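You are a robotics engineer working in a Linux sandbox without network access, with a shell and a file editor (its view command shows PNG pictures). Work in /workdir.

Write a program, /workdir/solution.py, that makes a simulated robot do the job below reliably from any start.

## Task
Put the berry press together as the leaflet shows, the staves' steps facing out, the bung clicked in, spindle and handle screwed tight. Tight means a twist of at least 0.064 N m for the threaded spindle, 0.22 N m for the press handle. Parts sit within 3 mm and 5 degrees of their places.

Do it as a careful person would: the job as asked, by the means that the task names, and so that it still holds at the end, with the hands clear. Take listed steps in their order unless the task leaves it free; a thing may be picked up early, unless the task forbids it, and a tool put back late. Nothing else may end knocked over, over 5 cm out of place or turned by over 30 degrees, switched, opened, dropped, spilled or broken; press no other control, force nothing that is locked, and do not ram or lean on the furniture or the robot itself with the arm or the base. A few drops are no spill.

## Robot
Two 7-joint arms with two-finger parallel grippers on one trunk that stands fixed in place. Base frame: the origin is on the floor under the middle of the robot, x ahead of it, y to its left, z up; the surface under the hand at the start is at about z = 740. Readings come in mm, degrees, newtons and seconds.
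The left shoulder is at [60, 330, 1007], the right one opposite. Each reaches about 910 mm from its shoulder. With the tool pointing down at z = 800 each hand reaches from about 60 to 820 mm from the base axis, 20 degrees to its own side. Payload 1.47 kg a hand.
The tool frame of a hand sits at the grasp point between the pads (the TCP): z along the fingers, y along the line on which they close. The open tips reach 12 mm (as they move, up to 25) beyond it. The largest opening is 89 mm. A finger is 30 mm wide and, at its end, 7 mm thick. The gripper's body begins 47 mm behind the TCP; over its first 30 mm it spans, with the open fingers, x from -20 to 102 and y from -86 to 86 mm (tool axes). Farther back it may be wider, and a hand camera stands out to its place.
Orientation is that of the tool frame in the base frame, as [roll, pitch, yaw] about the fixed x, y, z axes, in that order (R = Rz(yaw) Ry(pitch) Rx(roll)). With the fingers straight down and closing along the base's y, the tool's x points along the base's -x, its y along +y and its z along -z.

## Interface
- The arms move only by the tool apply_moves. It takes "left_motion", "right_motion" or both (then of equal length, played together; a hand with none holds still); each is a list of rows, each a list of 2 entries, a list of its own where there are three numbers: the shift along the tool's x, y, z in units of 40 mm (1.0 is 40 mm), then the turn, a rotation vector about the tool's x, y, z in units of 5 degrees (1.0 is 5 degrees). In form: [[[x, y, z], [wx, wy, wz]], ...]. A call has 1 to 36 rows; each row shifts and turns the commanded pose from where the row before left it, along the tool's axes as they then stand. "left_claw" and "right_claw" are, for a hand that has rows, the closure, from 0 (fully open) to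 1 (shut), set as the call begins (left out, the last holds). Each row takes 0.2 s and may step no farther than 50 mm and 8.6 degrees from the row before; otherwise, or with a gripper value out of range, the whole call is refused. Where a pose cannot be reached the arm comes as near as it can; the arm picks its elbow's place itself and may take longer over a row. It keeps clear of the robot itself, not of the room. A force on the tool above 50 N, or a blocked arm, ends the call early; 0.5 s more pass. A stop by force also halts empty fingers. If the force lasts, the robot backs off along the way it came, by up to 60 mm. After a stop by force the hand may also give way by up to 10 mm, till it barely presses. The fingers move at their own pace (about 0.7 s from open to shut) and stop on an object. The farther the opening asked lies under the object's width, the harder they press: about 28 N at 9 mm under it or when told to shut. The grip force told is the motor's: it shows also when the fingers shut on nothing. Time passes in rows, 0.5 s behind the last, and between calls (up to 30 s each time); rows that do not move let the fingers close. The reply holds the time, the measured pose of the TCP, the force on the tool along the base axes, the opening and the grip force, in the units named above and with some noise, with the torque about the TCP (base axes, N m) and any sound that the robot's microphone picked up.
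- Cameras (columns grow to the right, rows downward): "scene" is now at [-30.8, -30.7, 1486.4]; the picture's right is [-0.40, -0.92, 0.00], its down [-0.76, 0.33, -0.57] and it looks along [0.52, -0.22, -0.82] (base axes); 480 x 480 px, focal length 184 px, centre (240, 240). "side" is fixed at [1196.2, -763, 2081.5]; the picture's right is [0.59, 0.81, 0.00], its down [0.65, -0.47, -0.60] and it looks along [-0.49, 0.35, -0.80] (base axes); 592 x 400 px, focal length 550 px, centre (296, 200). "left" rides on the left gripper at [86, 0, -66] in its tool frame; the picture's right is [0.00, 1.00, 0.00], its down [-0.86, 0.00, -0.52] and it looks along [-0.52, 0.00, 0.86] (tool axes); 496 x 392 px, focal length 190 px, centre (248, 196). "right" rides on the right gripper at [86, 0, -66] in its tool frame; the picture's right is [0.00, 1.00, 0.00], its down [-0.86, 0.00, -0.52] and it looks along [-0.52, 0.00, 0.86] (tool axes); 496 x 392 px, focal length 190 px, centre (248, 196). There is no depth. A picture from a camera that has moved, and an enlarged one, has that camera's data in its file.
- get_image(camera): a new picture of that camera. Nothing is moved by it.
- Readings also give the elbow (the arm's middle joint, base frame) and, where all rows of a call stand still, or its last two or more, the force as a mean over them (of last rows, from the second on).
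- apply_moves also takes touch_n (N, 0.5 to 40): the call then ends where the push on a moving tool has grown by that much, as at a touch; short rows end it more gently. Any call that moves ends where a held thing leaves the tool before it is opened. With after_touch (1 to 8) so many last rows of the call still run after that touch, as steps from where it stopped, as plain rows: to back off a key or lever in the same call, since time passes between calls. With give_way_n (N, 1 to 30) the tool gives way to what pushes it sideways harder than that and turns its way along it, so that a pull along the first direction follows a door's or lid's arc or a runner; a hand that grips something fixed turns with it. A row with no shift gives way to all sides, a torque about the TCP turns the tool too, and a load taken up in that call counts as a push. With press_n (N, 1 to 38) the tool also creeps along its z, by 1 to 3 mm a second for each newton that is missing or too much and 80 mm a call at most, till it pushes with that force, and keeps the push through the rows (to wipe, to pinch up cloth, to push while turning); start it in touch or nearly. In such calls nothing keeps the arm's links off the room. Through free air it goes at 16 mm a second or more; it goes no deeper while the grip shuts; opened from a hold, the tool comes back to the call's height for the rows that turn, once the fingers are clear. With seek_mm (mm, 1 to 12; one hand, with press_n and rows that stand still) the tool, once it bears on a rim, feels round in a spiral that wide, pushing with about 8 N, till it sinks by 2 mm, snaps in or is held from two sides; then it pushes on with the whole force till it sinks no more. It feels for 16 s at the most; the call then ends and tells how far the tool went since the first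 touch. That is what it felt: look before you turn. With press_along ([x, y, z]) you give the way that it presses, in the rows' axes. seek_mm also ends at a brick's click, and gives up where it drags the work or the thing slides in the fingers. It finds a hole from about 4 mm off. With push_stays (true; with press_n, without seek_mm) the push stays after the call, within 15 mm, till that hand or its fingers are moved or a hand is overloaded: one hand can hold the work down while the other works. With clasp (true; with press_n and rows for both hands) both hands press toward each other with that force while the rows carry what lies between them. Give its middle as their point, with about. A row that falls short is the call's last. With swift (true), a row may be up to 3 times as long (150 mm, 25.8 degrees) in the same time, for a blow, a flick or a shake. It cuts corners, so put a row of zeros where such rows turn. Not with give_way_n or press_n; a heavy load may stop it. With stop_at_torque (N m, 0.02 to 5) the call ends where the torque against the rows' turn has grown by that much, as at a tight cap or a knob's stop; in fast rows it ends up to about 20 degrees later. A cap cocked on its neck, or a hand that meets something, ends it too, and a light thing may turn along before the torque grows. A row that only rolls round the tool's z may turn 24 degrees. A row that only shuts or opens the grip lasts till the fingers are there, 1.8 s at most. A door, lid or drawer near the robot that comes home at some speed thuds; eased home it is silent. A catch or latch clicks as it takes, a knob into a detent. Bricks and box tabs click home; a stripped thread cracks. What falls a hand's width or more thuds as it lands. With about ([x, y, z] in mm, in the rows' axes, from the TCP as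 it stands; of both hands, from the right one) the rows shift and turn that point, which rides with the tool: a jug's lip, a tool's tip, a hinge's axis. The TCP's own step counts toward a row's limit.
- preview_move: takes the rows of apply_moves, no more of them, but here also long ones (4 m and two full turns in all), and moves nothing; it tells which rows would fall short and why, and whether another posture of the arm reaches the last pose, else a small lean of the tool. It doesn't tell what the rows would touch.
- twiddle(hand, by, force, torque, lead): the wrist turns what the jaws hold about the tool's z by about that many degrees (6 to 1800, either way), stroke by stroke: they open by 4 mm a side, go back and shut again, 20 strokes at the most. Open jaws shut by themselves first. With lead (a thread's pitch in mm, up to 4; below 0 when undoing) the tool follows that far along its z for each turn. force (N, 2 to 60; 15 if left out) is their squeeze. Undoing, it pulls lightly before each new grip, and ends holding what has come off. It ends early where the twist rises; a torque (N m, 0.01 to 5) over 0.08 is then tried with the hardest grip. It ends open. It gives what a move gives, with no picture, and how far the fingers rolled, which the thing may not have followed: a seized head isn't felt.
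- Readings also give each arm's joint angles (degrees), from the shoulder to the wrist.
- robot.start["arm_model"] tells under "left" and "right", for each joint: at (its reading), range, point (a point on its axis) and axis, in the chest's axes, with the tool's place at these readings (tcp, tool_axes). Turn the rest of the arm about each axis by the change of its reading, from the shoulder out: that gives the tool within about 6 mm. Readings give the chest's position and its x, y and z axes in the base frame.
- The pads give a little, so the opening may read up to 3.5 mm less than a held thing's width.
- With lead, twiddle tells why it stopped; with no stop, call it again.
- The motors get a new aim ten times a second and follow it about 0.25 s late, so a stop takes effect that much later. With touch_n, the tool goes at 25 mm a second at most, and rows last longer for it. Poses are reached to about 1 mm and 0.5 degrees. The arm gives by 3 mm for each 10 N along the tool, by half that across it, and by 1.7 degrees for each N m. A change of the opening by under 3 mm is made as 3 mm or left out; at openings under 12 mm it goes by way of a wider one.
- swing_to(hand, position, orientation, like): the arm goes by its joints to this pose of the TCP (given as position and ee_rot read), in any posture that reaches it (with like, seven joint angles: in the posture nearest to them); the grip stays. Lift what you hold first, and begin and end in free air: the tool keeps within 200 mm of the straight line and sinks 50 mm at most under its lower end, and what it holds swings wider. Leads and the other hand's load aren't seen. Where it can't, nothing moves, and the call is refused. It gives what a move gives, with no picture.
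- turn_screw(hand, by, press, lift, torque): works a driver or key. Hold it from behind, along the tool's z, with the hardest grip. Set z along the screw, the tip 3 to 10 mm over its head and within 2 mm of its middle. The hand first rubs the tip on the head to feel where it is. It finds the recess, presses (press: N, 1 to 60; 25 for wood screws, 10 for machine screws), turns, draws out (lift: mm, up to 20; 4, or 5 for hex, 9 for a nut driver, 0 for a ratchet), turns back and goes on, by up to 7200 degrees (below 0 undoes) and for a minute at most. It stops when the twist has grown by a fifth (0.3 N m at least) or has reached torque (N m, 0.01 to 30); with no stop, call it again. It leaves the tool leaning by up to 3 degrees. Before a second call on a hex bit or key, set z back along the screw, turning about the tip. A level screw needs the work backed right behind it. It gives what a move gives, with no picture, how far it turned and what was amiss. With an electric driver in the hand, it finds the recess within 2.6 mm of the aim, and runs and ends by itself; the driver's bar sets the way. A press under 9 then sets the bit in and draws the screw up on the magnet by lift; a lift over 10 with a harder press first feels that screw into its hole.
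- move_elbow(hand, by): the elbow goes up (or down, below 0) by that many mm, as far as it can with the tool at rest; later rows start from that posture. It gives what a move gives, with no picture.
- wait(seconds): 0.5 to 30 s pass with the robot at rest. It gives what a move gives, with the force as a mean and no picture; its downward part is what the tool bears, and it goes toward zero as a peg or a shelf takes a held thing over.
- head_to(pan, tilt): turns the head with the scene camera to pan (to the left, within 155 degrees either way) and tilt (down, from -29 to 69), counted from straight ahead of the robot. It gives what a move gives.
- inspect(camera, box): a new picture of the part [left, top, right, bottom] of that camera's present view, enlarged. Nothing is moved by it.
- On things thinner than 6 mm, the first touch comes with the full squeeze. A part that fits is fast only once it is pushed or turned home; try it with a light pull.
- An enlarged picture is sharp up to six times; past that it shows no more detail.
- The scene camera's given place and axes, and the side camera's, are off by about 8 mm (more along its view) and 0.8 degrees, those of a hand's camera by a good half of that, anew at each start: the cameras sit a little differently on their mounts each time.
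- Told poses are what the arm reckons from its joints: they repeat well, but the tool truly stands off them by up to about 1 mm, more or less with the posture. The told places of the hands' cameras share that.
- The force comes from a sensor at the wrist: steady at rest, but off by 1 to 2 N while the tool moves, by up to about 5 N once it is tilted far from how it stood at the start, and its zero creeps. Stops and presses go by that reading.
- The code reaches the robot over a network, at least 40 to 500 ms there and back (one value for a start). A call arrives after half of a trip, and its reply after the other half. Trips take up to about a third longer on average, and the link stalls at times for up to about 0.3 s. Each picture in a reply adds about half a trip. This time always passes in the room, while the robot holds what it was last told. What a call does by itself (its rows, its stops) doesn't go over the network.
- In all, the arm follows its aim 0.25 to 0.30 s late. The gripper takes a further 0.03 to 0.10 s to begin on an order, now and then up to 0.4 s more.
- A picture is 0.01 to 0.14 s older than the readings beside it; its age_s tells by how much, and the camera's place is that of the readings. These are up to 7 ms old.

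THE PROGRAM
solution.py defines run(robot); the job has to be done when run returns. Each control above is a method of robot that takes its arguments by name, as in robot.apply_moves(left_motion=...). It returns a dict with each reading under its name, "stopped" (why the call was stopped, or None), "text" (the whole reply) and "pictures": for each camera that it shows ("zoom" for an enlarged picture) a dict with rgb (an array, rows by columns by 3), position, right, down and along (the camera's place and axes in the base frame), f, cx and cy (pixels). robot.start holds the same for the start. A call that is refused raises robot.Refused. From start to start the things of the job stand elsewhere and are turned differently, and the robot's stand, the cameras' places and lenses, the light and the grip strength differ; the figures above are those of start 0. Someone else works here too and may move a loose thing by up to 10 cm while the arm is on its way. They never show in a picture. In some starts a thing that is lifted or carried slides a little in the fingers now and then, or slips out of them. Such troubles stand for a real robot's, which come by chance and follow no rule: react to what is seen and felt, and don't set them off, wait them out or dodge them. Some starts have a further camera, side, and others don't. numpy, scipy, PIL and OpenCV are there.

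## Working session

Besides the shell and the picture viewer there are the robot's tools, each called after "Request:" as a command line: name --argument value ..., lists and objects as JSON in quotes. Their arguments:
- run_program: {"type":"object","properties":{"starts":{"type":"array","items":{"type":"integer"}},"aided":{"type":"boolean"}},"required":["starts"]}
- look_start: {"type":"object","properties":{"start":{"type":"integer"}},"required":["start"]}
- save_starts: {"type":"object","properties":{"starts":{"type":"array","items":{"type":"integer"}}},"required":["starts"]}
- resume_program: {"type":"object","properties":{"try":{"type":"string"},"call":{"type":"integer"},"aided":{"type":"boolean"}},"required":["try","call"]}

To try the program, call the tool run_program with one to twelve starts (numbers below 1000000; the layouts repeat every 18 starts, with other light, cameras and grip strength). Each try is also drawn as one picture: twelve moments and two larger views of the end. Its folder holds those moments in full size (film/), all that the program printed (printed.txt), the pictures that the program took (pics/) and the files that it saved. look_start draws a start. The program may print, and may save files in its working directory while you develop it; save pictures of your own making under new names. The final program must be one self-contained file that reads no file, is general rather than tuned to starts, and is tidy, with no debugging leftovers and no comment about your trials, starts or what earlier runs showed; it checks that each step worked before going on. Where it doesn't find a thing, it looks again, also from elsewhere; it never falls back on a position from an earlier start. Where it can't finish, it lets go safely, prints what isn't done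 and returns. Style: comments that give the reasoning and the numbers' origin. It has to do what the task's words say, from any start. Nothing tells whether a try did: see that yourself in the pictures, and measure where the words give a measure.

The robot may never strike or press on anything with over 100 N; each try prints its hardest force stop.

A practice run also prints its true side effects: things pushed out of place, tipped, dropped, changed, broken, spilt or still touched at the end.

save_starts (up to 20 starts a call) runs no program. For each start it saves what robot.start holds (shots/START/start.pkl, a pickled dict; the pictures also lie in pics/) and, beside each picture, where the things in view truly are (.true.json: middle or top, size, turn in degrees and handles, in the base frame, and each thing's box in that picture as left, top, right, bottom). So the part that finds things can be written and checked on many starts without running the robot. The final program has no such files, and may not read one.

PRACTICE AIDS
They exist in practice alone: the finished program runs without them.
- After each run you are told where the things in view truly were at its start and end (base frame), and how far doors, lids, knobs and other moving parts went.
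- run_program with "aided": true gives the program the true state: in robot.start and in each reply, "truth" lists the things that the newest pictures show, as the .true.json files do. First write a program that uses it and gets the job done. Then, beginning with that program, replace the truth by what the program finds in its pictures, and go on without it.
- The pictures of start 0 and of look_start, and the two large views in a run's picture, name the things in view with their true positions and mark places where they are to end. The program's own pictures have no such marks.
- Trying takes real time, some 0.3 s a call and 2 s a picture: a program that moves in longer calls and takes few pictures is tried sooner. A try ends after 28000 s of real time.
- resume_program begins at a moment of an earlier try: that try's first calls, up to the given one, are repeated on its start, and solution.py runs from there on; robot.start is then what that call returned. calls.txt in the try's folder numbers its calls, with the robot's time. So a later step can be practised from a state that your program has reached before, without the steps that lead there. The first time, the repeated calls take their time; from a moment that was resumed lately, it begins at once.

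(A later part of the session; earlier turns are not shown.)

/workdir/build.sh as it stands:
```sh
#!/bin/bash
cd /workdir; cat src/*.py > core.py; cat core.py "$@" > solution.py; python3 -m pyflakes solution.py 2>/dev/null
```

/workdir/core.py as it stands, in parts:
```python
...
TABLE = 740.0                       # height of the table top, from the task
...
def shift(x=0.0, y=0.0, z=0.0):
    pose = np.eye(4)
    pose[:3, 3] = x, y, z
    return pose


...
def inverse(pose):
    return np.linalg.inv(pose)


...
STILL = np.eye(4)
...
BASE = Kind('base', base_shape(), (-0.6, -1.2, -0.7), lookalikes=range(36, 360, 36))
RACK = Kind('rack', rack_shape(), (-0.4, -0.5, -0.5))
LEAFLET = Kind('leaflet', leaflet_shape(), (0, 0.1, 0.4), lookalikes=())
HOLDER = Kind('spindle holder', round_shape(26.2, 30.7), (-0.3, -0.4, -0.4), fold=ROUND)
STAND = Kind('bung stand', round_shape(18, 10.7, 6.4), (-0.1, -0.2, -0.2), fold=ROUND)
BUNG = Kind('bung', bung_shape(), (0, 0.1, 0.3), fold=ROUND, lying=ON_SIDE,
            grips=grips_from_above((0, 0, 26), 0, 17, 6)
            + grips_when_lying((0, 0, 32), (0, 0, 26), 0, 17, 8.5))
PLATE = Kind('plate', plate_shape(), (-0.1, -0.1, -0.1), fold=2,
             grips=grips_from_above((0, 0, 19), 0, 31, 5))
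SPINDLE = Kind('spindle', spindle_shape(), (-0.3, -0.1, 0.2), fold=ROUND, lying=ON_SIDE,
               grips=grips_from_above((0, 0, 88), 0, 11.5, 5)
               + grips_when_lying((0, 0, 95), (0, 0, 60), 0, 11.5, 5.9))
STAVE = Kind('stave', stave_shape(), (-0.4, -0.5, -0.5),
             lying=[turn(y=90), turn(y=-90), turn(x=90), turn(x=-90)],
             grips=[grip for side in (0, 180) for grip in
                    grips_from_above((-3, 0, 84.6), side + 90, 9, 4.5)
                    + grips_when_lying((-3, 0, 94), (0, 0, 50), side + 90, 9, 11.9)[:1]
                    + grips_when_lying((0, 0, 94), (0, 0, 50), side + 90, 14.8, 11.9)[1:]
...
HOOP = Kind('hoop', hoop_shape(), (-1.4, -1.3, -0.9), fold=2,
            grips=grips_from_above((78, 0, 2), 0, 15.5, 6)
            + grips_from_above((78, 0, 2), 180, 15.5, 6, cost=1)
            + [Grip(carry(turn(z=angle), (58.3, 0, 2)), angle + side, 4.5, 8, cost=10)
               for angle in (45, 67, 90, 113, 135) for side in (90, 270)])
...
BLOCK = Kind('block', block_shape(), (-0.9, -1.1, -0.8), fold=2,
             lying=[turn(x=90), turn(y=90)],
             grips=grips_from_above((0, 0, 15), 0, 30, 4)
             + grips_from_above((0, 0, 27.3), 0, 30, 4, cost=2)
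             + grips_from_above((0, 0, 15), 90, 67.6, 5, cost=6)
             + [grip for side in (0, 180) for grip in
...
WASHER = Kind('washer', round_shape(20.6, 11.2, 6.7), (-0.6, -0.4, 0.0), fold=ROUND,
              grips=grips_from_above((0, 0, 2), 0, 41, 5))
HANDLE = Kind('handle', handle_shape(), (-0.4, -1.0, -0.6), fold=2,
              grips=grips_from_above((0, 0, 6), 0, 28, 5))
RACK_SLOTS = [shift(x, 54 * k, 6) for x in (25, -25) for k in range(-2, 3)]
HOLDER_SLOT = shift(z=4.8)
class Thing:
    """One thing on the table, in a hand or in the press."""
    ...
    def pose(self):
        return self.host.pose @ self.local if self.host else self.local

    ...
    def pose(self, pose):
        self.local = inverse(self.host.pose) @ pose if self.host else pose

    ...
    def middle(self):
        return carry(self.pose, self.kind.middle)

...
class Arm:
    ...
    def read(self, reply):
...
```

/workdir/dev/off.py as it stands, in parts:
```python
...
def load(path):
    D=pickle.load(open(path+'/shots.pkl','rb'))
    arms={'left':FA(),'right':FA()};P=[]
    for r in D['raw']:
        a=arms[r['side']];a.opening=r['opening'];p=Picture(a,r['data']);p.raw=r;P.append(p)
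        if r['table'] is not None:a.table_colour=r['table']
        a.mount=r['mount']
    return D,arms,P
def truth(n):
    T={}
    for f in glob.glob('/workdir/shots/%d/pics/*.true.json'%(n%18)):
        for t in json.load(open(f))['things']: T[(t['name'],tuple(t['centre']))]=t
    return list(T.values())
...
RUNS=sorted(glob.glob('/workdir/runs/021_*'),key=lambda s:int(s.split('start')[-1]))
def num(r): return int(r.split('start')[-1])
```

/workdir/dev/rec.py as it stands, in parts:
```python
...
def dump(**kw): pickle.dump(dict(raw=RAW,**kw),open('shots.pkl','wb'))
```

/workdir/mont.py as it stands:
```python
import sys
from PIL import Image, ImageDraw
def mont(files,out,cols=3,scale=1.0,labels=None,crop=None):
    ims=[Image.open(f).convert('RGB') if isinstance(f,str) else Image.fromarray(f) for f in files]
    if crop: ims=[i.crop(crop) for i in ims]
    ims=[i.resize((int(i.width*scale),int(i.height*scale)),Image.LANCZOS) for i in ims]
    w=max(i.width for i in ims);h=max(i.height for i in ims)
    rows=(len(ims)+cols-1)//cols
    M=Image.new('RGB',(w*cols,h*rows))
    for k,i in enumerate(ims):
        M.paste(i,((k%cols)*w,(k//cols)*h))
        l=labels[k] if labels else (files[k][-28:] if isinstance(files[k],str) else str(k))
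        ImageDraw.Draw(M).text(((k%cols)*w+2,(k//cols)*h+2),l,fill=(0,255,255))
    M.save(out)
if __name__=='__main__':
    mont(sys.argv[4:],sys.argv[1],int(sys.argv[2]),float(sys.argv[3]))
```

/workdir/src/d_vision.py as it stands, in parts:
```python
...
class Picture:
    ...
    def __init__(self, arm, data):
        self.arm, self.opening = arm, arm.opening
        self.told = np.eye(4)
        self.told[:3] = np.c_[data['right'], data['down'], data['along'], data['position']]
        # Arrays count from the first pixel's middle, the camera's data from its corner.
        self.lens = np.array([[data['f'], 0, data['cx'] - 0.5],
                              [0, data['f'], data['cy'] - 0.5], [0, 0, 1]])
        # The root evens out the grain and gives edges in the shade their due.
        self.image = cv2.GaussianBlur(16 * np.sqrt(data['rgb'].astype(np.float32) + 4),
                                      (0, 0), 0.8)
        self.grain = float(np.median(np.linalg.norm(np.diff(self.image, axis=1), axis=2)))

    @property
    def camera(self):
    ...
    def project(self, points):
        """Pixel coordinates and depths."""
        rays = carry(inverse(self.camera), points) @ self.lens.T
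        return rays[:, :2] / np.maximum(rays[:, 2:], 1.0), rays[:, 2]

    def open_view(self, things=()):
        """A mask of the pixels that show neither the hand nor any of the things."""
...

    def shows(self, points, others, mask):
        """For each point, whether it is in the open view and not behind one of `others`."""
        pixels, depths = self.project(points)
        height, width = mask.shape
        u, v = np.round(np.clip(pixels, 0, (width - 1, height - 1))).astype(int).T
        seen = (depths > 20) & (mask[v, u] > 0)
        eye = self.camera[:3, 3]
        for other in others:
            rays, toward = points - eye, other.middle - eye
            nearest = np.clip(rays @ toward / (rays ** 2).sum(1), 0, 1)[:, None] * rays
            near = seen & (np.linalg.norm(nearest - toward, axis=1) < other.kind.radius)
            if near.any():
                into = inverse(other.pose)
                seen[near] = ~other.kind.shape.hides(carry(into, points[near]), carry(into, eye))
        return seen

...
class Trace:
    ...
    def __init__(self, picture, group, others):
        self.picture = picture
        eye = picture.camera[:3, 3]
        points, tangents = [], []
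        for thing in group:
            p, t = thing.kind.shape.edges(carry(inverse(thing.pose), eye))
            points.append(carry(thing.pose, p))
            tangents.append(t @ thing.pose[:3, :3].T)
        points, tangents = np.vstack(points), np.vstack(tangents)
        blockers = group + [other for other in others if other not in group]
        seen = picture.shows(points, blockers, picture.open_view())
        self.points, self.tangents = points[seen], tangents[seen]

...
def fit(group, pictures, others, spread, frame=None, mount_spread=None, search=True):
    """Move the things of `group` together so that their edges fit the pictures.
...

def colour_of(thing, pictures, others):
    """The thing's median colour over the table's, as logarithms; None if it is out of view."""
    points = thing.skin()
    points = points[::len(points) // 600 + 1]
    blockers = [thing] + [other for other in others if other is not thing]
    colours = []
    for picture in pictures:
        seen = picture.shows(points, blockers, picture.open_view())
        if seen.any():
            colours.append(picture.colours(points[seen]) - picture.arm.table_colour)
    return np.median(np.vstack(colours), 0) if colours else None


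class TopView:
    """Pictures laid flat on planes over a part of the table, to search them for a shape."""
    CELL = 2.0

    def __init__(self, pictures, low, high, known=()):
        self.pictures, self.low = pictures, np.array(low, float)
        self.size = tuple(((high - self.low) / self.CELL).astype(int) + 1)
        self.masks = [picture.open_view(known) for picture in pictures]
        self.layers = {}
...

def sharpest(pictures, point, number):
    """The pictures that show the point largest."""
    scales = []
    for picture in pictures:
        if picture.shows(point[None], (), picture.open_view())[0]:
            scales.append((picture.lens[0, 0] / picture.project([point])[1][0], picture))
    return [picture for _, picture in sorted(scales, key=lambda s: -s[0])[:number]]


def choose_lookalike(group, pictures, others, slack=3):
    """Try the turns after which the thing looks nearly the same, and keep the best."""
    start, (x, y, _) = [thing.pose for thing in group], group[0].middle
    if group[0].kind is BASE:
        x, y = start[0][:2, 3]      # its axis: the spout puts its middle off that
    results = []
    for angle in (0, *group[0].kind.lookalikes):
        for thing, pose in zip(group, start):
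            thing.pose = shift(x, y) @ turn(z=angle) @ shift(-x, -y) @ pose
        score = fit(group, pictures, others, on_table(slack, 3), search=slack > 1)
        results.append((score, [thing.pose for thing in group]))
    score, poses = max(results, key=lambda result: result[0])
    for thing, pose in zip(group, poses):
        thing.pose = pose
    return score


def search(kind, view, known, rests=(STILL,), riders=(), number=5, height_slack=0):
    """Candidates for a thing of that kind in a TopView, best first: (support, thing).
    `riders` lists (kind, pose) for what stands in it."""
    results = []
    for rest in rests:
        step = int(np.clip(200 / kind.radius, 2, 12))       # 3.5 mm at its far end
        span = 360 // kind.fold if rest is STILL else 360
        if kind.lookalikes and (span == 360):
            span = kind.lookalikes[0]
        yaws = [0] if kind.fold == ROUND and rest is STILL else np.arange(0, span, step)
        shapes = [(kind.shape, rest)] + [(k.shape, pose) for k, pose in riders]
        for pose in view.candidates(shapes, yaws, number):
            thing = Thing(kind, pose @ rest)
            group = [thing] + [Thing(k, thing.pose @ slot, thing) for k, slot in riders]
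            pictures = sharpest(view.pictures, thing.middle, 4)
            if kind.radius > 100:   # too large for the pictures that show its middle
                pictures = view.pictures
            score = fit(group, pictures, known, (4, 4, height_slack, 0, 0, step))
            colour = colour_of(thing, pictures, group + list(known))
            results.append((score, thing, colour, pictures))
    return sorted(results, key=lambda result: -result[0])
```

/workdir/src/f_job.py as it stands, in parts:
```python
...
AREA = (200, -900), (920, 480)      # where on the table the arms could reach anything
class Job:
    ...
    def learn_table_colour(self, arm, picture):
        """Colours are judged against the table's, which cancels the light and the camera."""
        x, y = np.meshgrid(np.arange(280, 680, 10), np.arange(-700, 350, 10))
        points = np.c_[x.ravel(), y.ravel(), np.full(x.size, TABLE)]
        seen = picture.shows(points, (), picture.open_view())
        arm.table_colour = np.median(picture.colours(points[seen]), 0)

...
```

View /workdir/m.png

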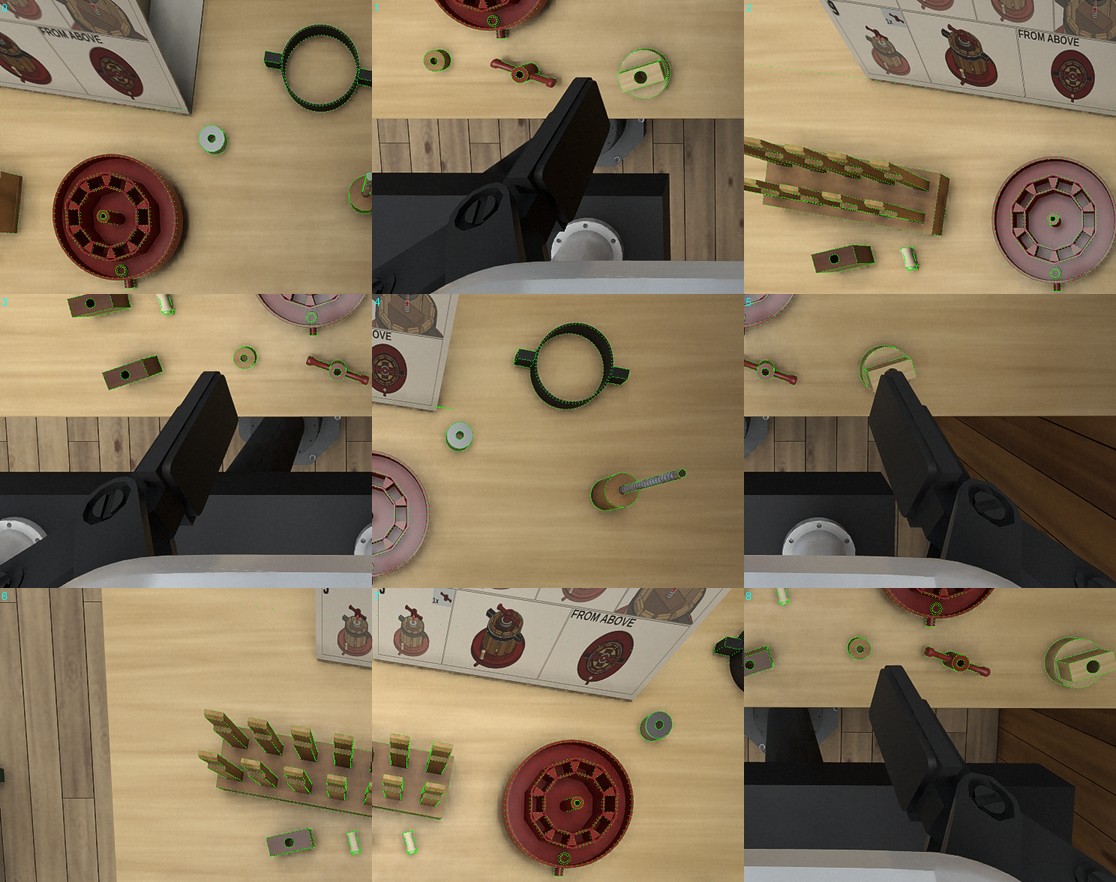

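```bash
cd /workdir && python3 - <<'EOF'
s=open('src/d_vision.py').read()
old=s[s.index('def colour_of('):s.index('class TopView')]
new='''def median_colour(points, pictures, blockers):
    """The colour at the points that are in view, over the table's, as logarithms."""
    colours = []
    for picture in pictures:
        seen = picture.shows(points, blockers, picture.open_view())
        if seen.any():
            colours.append(picture.colours(points[seen]) - picture.arm.table_colour)
    return np.median(np.vstack(colours), 0) if colours else np.full(3, 9.0)


def colours_of(thing, pictures, others):
    """The thing's colour, and that of the table 15 mm around it."""
    skin = thing.skin()
    outline = skin[ConvexHull(skin[:, :2]).vertices]
    around = np.vstack([outline + s * (np.roll(outline, 1, 0) - outline) for s in (0, 0.3, 0.6)])
    outward = around[:, :2] - thing.middle[:2]
    around[:, :2] += 15 * outward / np.linalg.norm(outward, axis=1, keepdims=True)
    around[:, 2] = TABLE
    blockers = [thing] + thing.riders + [other for other in others if other is not thing]
    return (median_colour(skin[::len(skin) // 600 + 1], pictures, blockers),
            median_colour(around, pictures, blockers))


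'''
s=s.replace(old,new)
old=s[s.index("            pictures = sharpest(view.pictures, thing.middle, 4)"):]
new='''            pictures = sharpest(view.pictures, thing.skin(), 4 if kind.radius < 100 else 6)
            along = 80 if kind is LEAFLET else 4    # its long lower edge looks alike all along
            score = fit(group, pictures, known, (4, along, height_slack, 0, 0, step),
                        shift(*thing.middle - pose[:3, 3]) @ pose)
            results.append((score, thing, colours_of(thing, pictures, known), pictures))
    return sorted(results, key=lambda result: -result[0])
'''
s=s.replace(old,new)
old=s[s.index("def sharpest("):s.index("def choose_lookalike")]
new='''def sharpest(pictures, points, number):
    """The pictures that show most of the points, and largest."""
    points = points[::len(points) // 200 + 1]
    scores = [(picture.shows(points, (), picture.open_view()) * picture.lens[0, 0]
               / picture.project(points)[1].clip(20)).sum() for picture in pictures]
    return [pictures[k] for k in np.argsort(scores)[::-1][:number] if scores[k] > 0]


'''
s=s.replace(old,new)
# cache the hand mask
s=s.replace('''        self.grain = float(np.median(np.linalg.norm(np.diff(self.image, axis=1), axis=2)))
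''','''        self.grain = float(np.median(np.linalg.norm(np.diff(self.image, axis=1), axis=2)))
        self.mask = self.open_view()
''')
s=s.replace('''    def shows(self, points, others, mask):''','''    def shows(self, points, others=()):''')
s=s.replace('''        height, width = mask.shape
        u, v = np.round(np.clip(pixels, 0, (width - 1, height - 1))).astype(int).T
        seen = (depths > 20) & (mask[v, u] > 0)''','''        height, width = self.mask.shape
        u, v = np.round(np.clip(pixels, 0, (width - 1, height - 1))).astype(int).T
        seen = (depths > 20) & (self.mask[v, u] > 0)''')
s=s.replace(", (), picture.open_view())",")").replace(", picture.open_view())",")")
open('src/d_vision.py','w').write(s)
j=open('src/f_job.py').read()
j=j.replace("picture.shows(points, (), picture.open_view())","picture.shows(points)")
open('src/f_job.py','w').write(j)
EOF
grep -n "open_view\|\.shows(" src/*.py; ./build.sh
cat > dev/t_det.py <<'EOF'
from off import *
cv2.setNumThreads(1)
cal=pickle.load(open('cal.pkl','rb'))
NAMES={HOOP:'steel hoop',PLATE:'pressing plate',BLOCK:'spacer block',WASHER:'iron pressure washer',HOLDER:'threaded spindle',RACK:'oak stave'}
sel=[int(a) for a in sys.argv[1:]]
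for r in RUNS:
    if sel and num(r) not in sel: continue
    D,arms,P=load(r);arm=arms['right'];base=Thing(BASE,cal[r][0]);arm.mount=cal[r][1]
    T=truth(num(r));known=[base];S=P[6:];rows=[]
    for kind,count,rests,riders in [(LEAFLET,1,(STILL,),()),(RACK,1,(STILL,),[(STAVE,s) for s in RACK_SLOTS]),(HOOP,1,(STILL,),()),(HANDLE,1,(STILL,),()),(HOLDER,1,(STILL,),[(SPINDLE,HOLDER_SLOT)]),(PLATE,1,(STILL,),()),(BLOCK,2,(STILL,),()),(WASHER,1,(STILL,),()),(STAND,1,(STILL,),()),(BUNG,1,BUNG.rests[1:],())]:
        t0=time.time()
        view=TopView(S,*AREA,known)
        f=search(kind,view,known,rests,riders,number=6 if kind is not RACK else 2)
        if kind is LEAFLET: f=sorted(f,key=lambda x:-(x[0]+2*min(0.2,x[2][0][2]-x[2][0][0])*(x[2][0][0]<5)))
        rows.append((kind.name,time.time()-t0,[(x[0],x[1].pose,x[1].middle,x[2]) for x in f]))
        for x in f[:count]:known+=[x[1]]+x[1].riders
    pickle.dump((rows,[(t.kind.name,t.pose) for t in known]),open('det%d.pkl'%num(r),'wb'))
EOF
cd dev && export OMP_NUM_THREADS=1 OPENBLAS_NUM_THREADS=1 && time (python3 t_det.py 1 2 3 5 6 & python3 t_det.py 7 8 9 12 13; wait)
cat > t_det2.py <<'EOF'
from off import *
np.set_printoptions(precision=2)
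R={num(r):pickle.load(open('det%d.pkl'%num(r),'rb'))[0] for r in RUNS}
for k in range(10):
    print(R[1][k][0],round(R[1][k][1],1))
    for n,rows in R.items():
        f=rows[k][2];cnt=2 if rows[k][0]=='block' else 1
        far=[x for x in f[cnt:] if min(np.linalg.norm(x[2]-y[2]) for y in f[:cnt])>40][:1]
        print('  %2d'%n,' | '.join('%.2f %s %s %s'%(x[0],x[2][:2].round().astype(int),(100*x[3][0]).round().astype(int),(100*x[3][1]).round().astype(int)) for x in f[:cnt]+far))
EOF
python3 t_det2.py
```

```text
src/d_vision.py:18:        self.mask = self.open_view()
src/d_vision.py:29:    def open_view(self, things=()):
src/d_vision.py:83:        seen = picture.shows(points, blockers)
src/d_vision.py:227:        seen = picture.shows(points, blockers)
src/d_vision.py:253:        self.masks = [picture.open_view(known) for picture in pictures]
src/d_vision.py:323:    scores = [(picture.shows(points) * picture.lens[0, 0]
src/f_job.py:23:        seen = picture.shows(points)
leaflet 15.5
   1 0.72 [539 306] [-5 -4  6] [20 25 31] | 0.72 [428 306] [-6 -4  5] [15 20 29]
   2 0.44 [ 640 -294] [-16 -10   4] [-5  1 15] | 0.45 [ 638 -344] [-25 -17  -8] [-4  0 14]
   3 0.75 [ 345 -345] [-18 -17 -14] [ 9 11 12] | 0.76 [ 345 -410] [-19 -18 -16] [6 5 4]
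   5 0.87 [346 -70] [-18 -16  -8] [-6 -4  3] | 0.87 [ 346 -117] [-21 -20 -14] [-2  0  2]
   6 0.77 [ 490 -704] [-53 -64 -80] [-38 -38 -29] | 0.78 [ 436 -704] [-53 -65 -82] [-41 -37 -30]
   7 0.82 [ 346 -133] [-12 -13  -8] [-6 -5  0] | 0.74 [ 347 -221] [2 2 8] [5 6 7]
   8 0.69 [345 -35] [14 15 18] [20 22 26] | 0.60 [ 344 -267] [-17 -19 -18] [18 20 20]
   9 0.31 [ 398 -192] [5 6 8] [3 5 6] | 0.29 [ 389 -445] [-2 -2 -2] [-14 -14 -14]
  12 0.55 [682 -25] [ 6 12 23] [ 0  9 23] | 0.49 [670 -71] [ 2 10 22] [ 5  6 10]
  13 0.47 [ 584 -166] [5 6 8] [-2  4 10] | 0.34 [597  19] [14 16 21] [ 9 12 17]
rack 14.9
   1 0.76 [403  48] [-32 -42 -47] [-5 -5 -2] | 0.65 [409 102] [-29 -38 -42] [-10 -10  -8]
   2 0.70 [608  20] [-49 -63 -72] [ 3  5 11] | 0.35 [562   9] [14 16 23] [13 16 23]
   3 0.79 [561  38] [-23 -29 -25] [ 7 10 13] | 0.68 [566  91] [-16 -23 -17] [-1 -2  0]
   5 0.77 [567  11] [-40 -47 -45] [-8 -7 -4] | 0.62 [566 -43] [-29 -35 -31] [-15 -15  -9]
   6 0.66 [640 183] [-42 -54 -66] [10 13 16] | 0.36 [593 174] [27 30 34] [21 24 27]
   7 0.64 [622 114] [-40 -52 -58] [2 3 6] | 0.53 [623  60] [-33 -45 -49] [1 2 8]
   8 0.67 [549 107] [-14 -22 -28] [22 25 29] | 0.54 [563  55] [-5 -9 -9] [23 27 30]
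   9 0.44 [647 153] [-32 -42 -40] [-19 -21 -19] | 0.34 [598 144] [-2 -1  2] [ -7 -10  -7]
  12 0.86 [606 119] [-28 -38 -44] [12 14 13] | 0.73 [615 173] [-13 -20 -23] [-1  1  2]
  13 0.66 [458 132] [-17 -20 -16] [-3 -1  4] | 0.55 [465  78] [-13 -16 -12] [-6 -5  0]
hoop 4.7
   1 0.73 [ 467 -511] [-101 -100  -96] [-1 -2  0]
   2 0.67 [ 629 -481] [-127 -126 -120] [-5 -4  0] | 0.36 [ 268 -266] [-48 -57 -40] [-55 -58 -43]
   3 0.76 [ 561 -488] [-96 -93 -86] [7 7 8]
   5 0.70 [ 564 -525] [-112 -110  -96] [-9 -9 -8]
   6 0.64 [ 722 -418] [-120 -116 -108] [5 5 3]
   7 0.68 [ 542 -347] [-120 -120 -109] [-1  0  3]
   8 0.58 [ 653 -447] [-101 -103  -99] [23 26 28]
   9 0.66 [ 644 -349] [-120 -120 -114] [-9 -8 -7]
  12 0.70 [ 788 -522] [-147 -145 -138] [-2 -1 -3]
  13 0.70 [ 543 -433] [-122 -121 -112] [-4 -4 -6]
handle 4.5
   1 0.85 [ 287 -320] [-37 -86 -79] [0 1 3] | 0.48 [ 652 -203] [-9 -3 11] [-4 -2  6]
   2 0.88 [ 340 -286] [-40 -87 -80] [-3 -2  2] | 0.40 [580 450] [-17 -15  -5] [-10  -8   4]
   3 0.81 [439 -67] [-22 -62 -50] [13 24 26] | 0.42 [ 719 -256] [-4  3 14] [ 5 11 13]
   5 0.44 [ 715 -222] [-13  -6   6] [-7 -4  1] | 0.42 [566 443] [-24 -24 -13] [-16 -15  -5]
   6 0.75 [425  78] [-13 -45 -33] [23 25 29] | 0.44 [ 806 -212] [-4  5 14] [11 12 13]
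   7 0.46 [ 707 -173] [ 0  8 19] [ 2 10 15] | 0.40 [ 708 -102] [-6  2 15] [-2  4 13]
   8 0.46 [705 -50] [12 20 30] [24 29 36] | 0.40 [ 704 -197] [ 9 17 30] [20 24 33]
   9 0.43 [ 780 -177] [-20 -12   0] [-9 -6  1] | 0.39 [ 788 -354] [-25 -17  -3] [-12  -9  -5]
  12 0.88 [ 385 -240] [-36 -75 -73] [5 5 5] | 0.38 [723 442] [-1  1  5] [25 26 24]
  13 0.81 [ 303 -389] [ -47 -106 -100] [-7 -7 -6] | 0.41 [691 442] [-9 -7  2] [19 23 28]
spindle holder 1.0
   1 0.78 [ 379 -650] [-31 -44 -54] [ -8  -9 -12] | 0.40 [ 640 -391] [-19 -11  10] [-2  2 15]
   2 0.82 [ 547 -681] [-38 -50 -57] [-15 -16 -16] | 0.41 [ 247 -247] [-51 -52 -39] [-59 -58 -39]
   3 0.83 [ 478 -685] [-31 -39 -45] [-6 -6 -7] | 0.43 [ 742 -378] [-42 -44 -31] [ 5 10 22]
   5 0.80 [ 488 -713] [-37 -49 -56] [-16 -18 -20] | 0.43 [ 727 -385] [-47 -47 -27] [-9 -3 16]
   6 0.73 [ 650 -573] [-27 -35 -42] [ 0  0 -1] | 0.41 [ 834 -236] [-56 -75 -73] [ 9 13 16]
   7 0.82 [ 492 -467] [-25 -36 -44] [-1 -1 -1] | 0.42 [ 735 -340] [-43 -45 -31] [ 2  7 31]
   8 0.68 [ 453 -559] [-12 -19 -23] [10 11 12] | 0.45 [247 129] [-2 -2  6] [-6 -6  4]
   9 0.77 [ 535 -497] [-43 -53 -59] [-14 -15 -14] | 0.43 [511  79] [-43 -48 -33] [-1  1  5]
  12 0.77 [ 590 -593] [-33 -42 -52] [ -8  -9 -11] | 0.42 [ 764 -235] [-52 -57 -45] [ 3 13 28]
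  13 0.75 [ 376 -578] [-37 -47 -54] [-12 -11 -11] | 0.41 [ 699 -291] [-39 -40 -26] [-1  8 30]
plate 3.4
   1 0.78 [ 293 -537] [-9 -8 -6] [-6 -6 -6] | 0.43 [634 118] [-29 -35 -21] [11 16 23]
   2 0.76 [ 455 -449] [-14 -13 -14] [1 2 4] | 0.44 [618 259] [-36 -44 -27] [13 16 22]
   3 0.51 [454  83] [-19 -21  -1] [13 25 29] | 0.42 [ 224 -585] [-36 -37 -28] [-36 -37 -29]
   5 0.75 [ 402 -513] [-24 -26 -28] [-13 -14 -13] | 0.43 [460 -85] [-45 -53 -34] [-6 -5 -2]
   6 0.66 [ 519 -337] [3 5 6] [11 13 14] | 0.43 [490 225] [-26 -30 -13] [29 33 38]
   7 0.46 [361 159] [-27 -32 -17] [21 23 30] | 0.39 [ 224 -550] [-42 -44 -33] [-42 -43 -34]
   8 0.61 [ 320 -494] [ 1  1 -2] [16 17 18] | 0.47 [661 111] [ -7 -10   6] [28 31 35]
   9 0.70 [ 655 -532] [-21 -21 -21] [-12 -12 -11] | 0.44 [512  81] [-37 -43 -29] [ 8  9 14]
  12 0.78 [ 382 -439] [-13 -12 -16] [ 0  0 -4] | 0.45 [383  95] [-24 -26 -14] [22 25 26]
  13 0.69 [ 402 -361] [-18 -19 -21] [-11 -12 -12] | 0.47 [ 277 -271] [-51 -60 -44] [-1  0  3]
block 2.1
   1 0.71 [267   7] [ -87 -110 -125] [3 3 5] | 0.65 [634 118] [-51 -58 -55] [ 4  6 11] | 0.49 [ 660 -246] [-7  2 24] [-2  3 13]
   2 0.87 [617 260] [-67 -79 -82] [ 7  8 14] | 0.85 [456 -29] [-34 -44 -41] [ 7  9 15] | 0.59 [259  84] [-93 -76 -42] [-29 -30 -18]
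   3 0.77 [316   2] [-68 -82 -90] [12 14 17] | 0.71 [ 240 -301] [-44 -44 -37] [-34 -35 -26] | 0.52 [ 240 -253] [-36 -36 -25] [-45 -46 -18]
   5 0.87 [710  49] [-58 -71 -76] [-6 -4 -1] | 0.80 [460 -85] [-65 -78 -79] [-17 -16 -12] | 0.52 [ 239 -322] [-65 -69 -61] [-51 -53 -43]
   6 0.84 [488 226] [-60 -74 -69] [20 23 28] | 0.71 [ 440 -250] [-38 -44 -37] [ 9 12 15] | 0.50 [ 257 -266] [-35 -35 -27] [-50 -51 -40]
   7 0.63 [240 106] [-66 -52 -24] [-17 -18  -5] | 0.62 [ 241 -266] [-57 -59 -51] [-50 -53 -37] | 0.45 [240 -52] [-50 -50 -35] [-70 -75 -64]
   8 0.86 [662 111] [-41 -55 -62] [26 30 34] | 0.64 [ 238 -283] [-34 -36 -31] [-25 -29 -23] | 0.47 [256  86] [23 27 30] [-139 -124  -89]
   9 0.81 [514 264] [-55 -66 -65] [-2  1  5] | 0.79 [513  82] [-59 -68 -59] [-2  0  4] | 0.57 [258  86] [-100  -83  -49] [ 9 10 14]
  12 0.90 [383  96] [-44 -54 -60] [14 16 14] | 0.87 [496 146] [-29 -35 -35] [16 18 18] | 0.60 [258  85] [-101  -84  -56] [8 9 8]
  13 0.92 [272  75] [ -80 -101 -113] [-4 -3 -1] | 0.84 [ 277 -271] [-73 -94 -99] [-5 -4 -2] | 0.45 [474 433] [19 27 33] [19 29 36]
washer 0.8
   1 0.84 [ 467 -638] [-35 -31 -18] [-3 -3 -5] | 0.48 [ 306 -135] [-4 -8 -8] [17 20 26]
   2 0.83 [ 399 -568] [-35 -27  -5] [-5 -4 -2] | 0.52 [ 403 -138] [ -6 -10  -7] [19 21 28]
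   3 0.48 [ 750 -226] [-63 -85 -84] [-3  4  9] | 0.48 [ 355 -136] [ 3 -1  2] [13 30 34]
   5 0.80 [ 310 -525] [-49 -45 -32] [-9 -9 -8] | 0.43 [ 752 -110] [-23 -17   2] [-4  0  8]
   6 0.72 [ 429 -460] [-31 -22  -3] [14 16 18] | 0.50 [453 -37] [7 3 5] [31 35 40]
   7 0.80 [ 357 -536] [-37 -33 -18] [3 3 4] | 0.50 [737 -62] [-27 -29 -15] [ 1  6 18]
   8 0.77 [ 657 -245] [ 0 13 37] [25 30 33] | 0.47 [736  72] [-13 -17  -5] [13 18 26]
   9 0.82 [ 426 -528] [-37 -31 -11] [-6 -6 -6] | 0.39 [809 -65] [-38 -42 -28] [-14  -6  11]
  12 0.84 [ 682 -347] [-23 -16  -4] [16 17 15] | 0.50 [403 -88] [  0  -5 -12] [28 29 29]
  13 0.71 [ 309 -504] [-51 -46 -36] [-2 -2  0] | 0.51 [305 -89] [-12 -18 -19] [11 14 19]
bung stand 0.7
   1 0.73 [ 304 -132] [-10 -17 -17] [15 19 25] | 0.44 [ 671 -264] [-64 -87 -89] [-16 -11  -1]
   2 0.87 [ 405 -136] [-18 -23 -24] [18 20 27] | 0.45 [ 765 -181] [-33 -41 -24] [-4  5 28]
   3 0.78 [ 355 -133] [ 2 -4 -5] [13 29 34] | 0.47 [ 755 -102] [-26 -30 -17] [ 5 12 28]
   5 0.45 [ 756 -110] [-34 -39 -24] [-8 -1 20] | 0.42 [ 224 -305] [-55 -57 -47] [-58 -59 -49]
   6 0.68 [455 -33] [ 5 -1  0] [30 34 38] | 0.38 [ 225 -247] [-33 -32 -24] [-38 -38 -27]
   7 0.46 [736 -59] [-33 -42 -24] [-2  3 15] | 0.40 [ 737 -340] [-71 -89 -72] [-12  -8   0]
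   8 0.58 [852  48] [-18 -29 -10] [10 22 44] | 0.55 [735  75] [-13 -18  -5] [ 8 13 19]
   9 0.46 [415  67] [ 2  6 13] [14 15 21] | 0.45 [811 -62] [-42 -51 -34] [-19  -9  13]
  12 0.87 [404 -84] [-15 -20 -27] [27 28 27] | 0.48 [ 226 -183] [-65 -50 -25] [-192 -183 -161]
  13 0.83 [304 -84] [-29 -37 -41] [10 12 17] | 0.50 [715 -13] [-25 -26 -11] [ 4 14 36]
bung 2.7
   1 0.54 [ 383 -386] [ 0  4 14] [1 0 0] | 0.46 [ 637 -271] [-9 -5  6] [-3  1  9]
   2 0.52 [ 240 -529] [-57 -58 -45] [-44 -45 -33] | 0.48 [229 194] [-23 -22 -10] [-37 -36 -20]
   3 0.53 [ 728 -101] [-1  5 17] [ 8 16 21] | 0.44 [229  80] [-57 -41 -13] [-131 -117  -93]
   5 0.57 [ 248 -520] [-63 -66 -57] [-50 -52 -43] | 0.49 [ 248 -679] [-70 -76 -74] [-62 -64 -52]
   6 0.51 [814 -99] [-1  7 27] [ 8 18 24] | 0.45 [ 817 -215] [-13  -4  16] [ 4 10 15]
   7 0.62 [ 247 -604] [-42 -44 -37] [-38 -40 -33] | 0.50 [228 234] [-20 -19  -6] [-149 -143 -116]
   8 0.50 [ 714 -195] [ 8 17 36] [18 26 33] | 0.48 [710  64] [ 5  9 19] [20 25 30]
   9 0.50 [ 226 -291] [-69 -72 -60] [-170 -156 -124] | 0.46 [781 -64] [-21 -16   3] [-11  -5   7]
  12 0.61 [496  46] [16 22 28] [26 27 26] | 0.47 [ 247 -548] [-56 -57 -51] [-44 -44 -37]
  13 0.41 [ 214 -282] [-7 -6 -5] [-12 -12 -13] | 0.38 [658 462] [-12 -11   0] [-8 -5  5]
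real	4m7.142s
user	7m53.288s
sys	0m12.712s
```

```bash
cd /workdir/dev && cat > t_map.py <<'EOF'
from off import *
from mont import mont
cal=pickle.load(open('cal.pkl','rb'))
ims=[]
for r in RUNS:
    if num(r) not in (1,3,8,9): continue
    D,arms,P=load(r);arm=arms['right'];arm.mount=cal[r][1];S=P[6:]
    C=4;low=np.array([150,-1000.]);size=(int(850/C),int(1600/C))
    plane=np.array([[C,0,low[0]],[0,C,low[1]],[0,0,TABLE],[0,0,1]])
    L=[]
    for p in S:
        warp=p.lens@(inverse(p.camera)@plane)[:3];fl=cv2.WARP_INVERSE_MAP|cv2.INTER_LINEAR
        f=cv2.warpPerspective(cv2.GaussianBlur(p.image,(0,0),1.2),warp,size,flags=fl);v=cv2.warpPerspective(p.mask,warp,size,flags=fl)
        f=2*np.log(f.clip(1)/16)-arm.table_colour;f[v==0]=np.nan;L.append(f)
    M=np.nanmedian(L,0)
    rgb=np.nan_to_num(np.exp(M+arm.table_colour)).clip(0,255).astype(np.uint8)
    ch=np.nan_to_num(128+300*(M[...,2]-M[...,0])).clip(0,255).astype(np.uint8)
    ims+=[rgb.transpose(1,0,2)[::-1,::-1],np.dstack([ch]*3).transpose(1,0,2)[::-1,::-1]]
mont([np.ascontiguousarray(i) for i in ims],'../m.png',2,1.3)
EOF
python3 t_map.py 2>/dev/null
```

```text
(no output)
```

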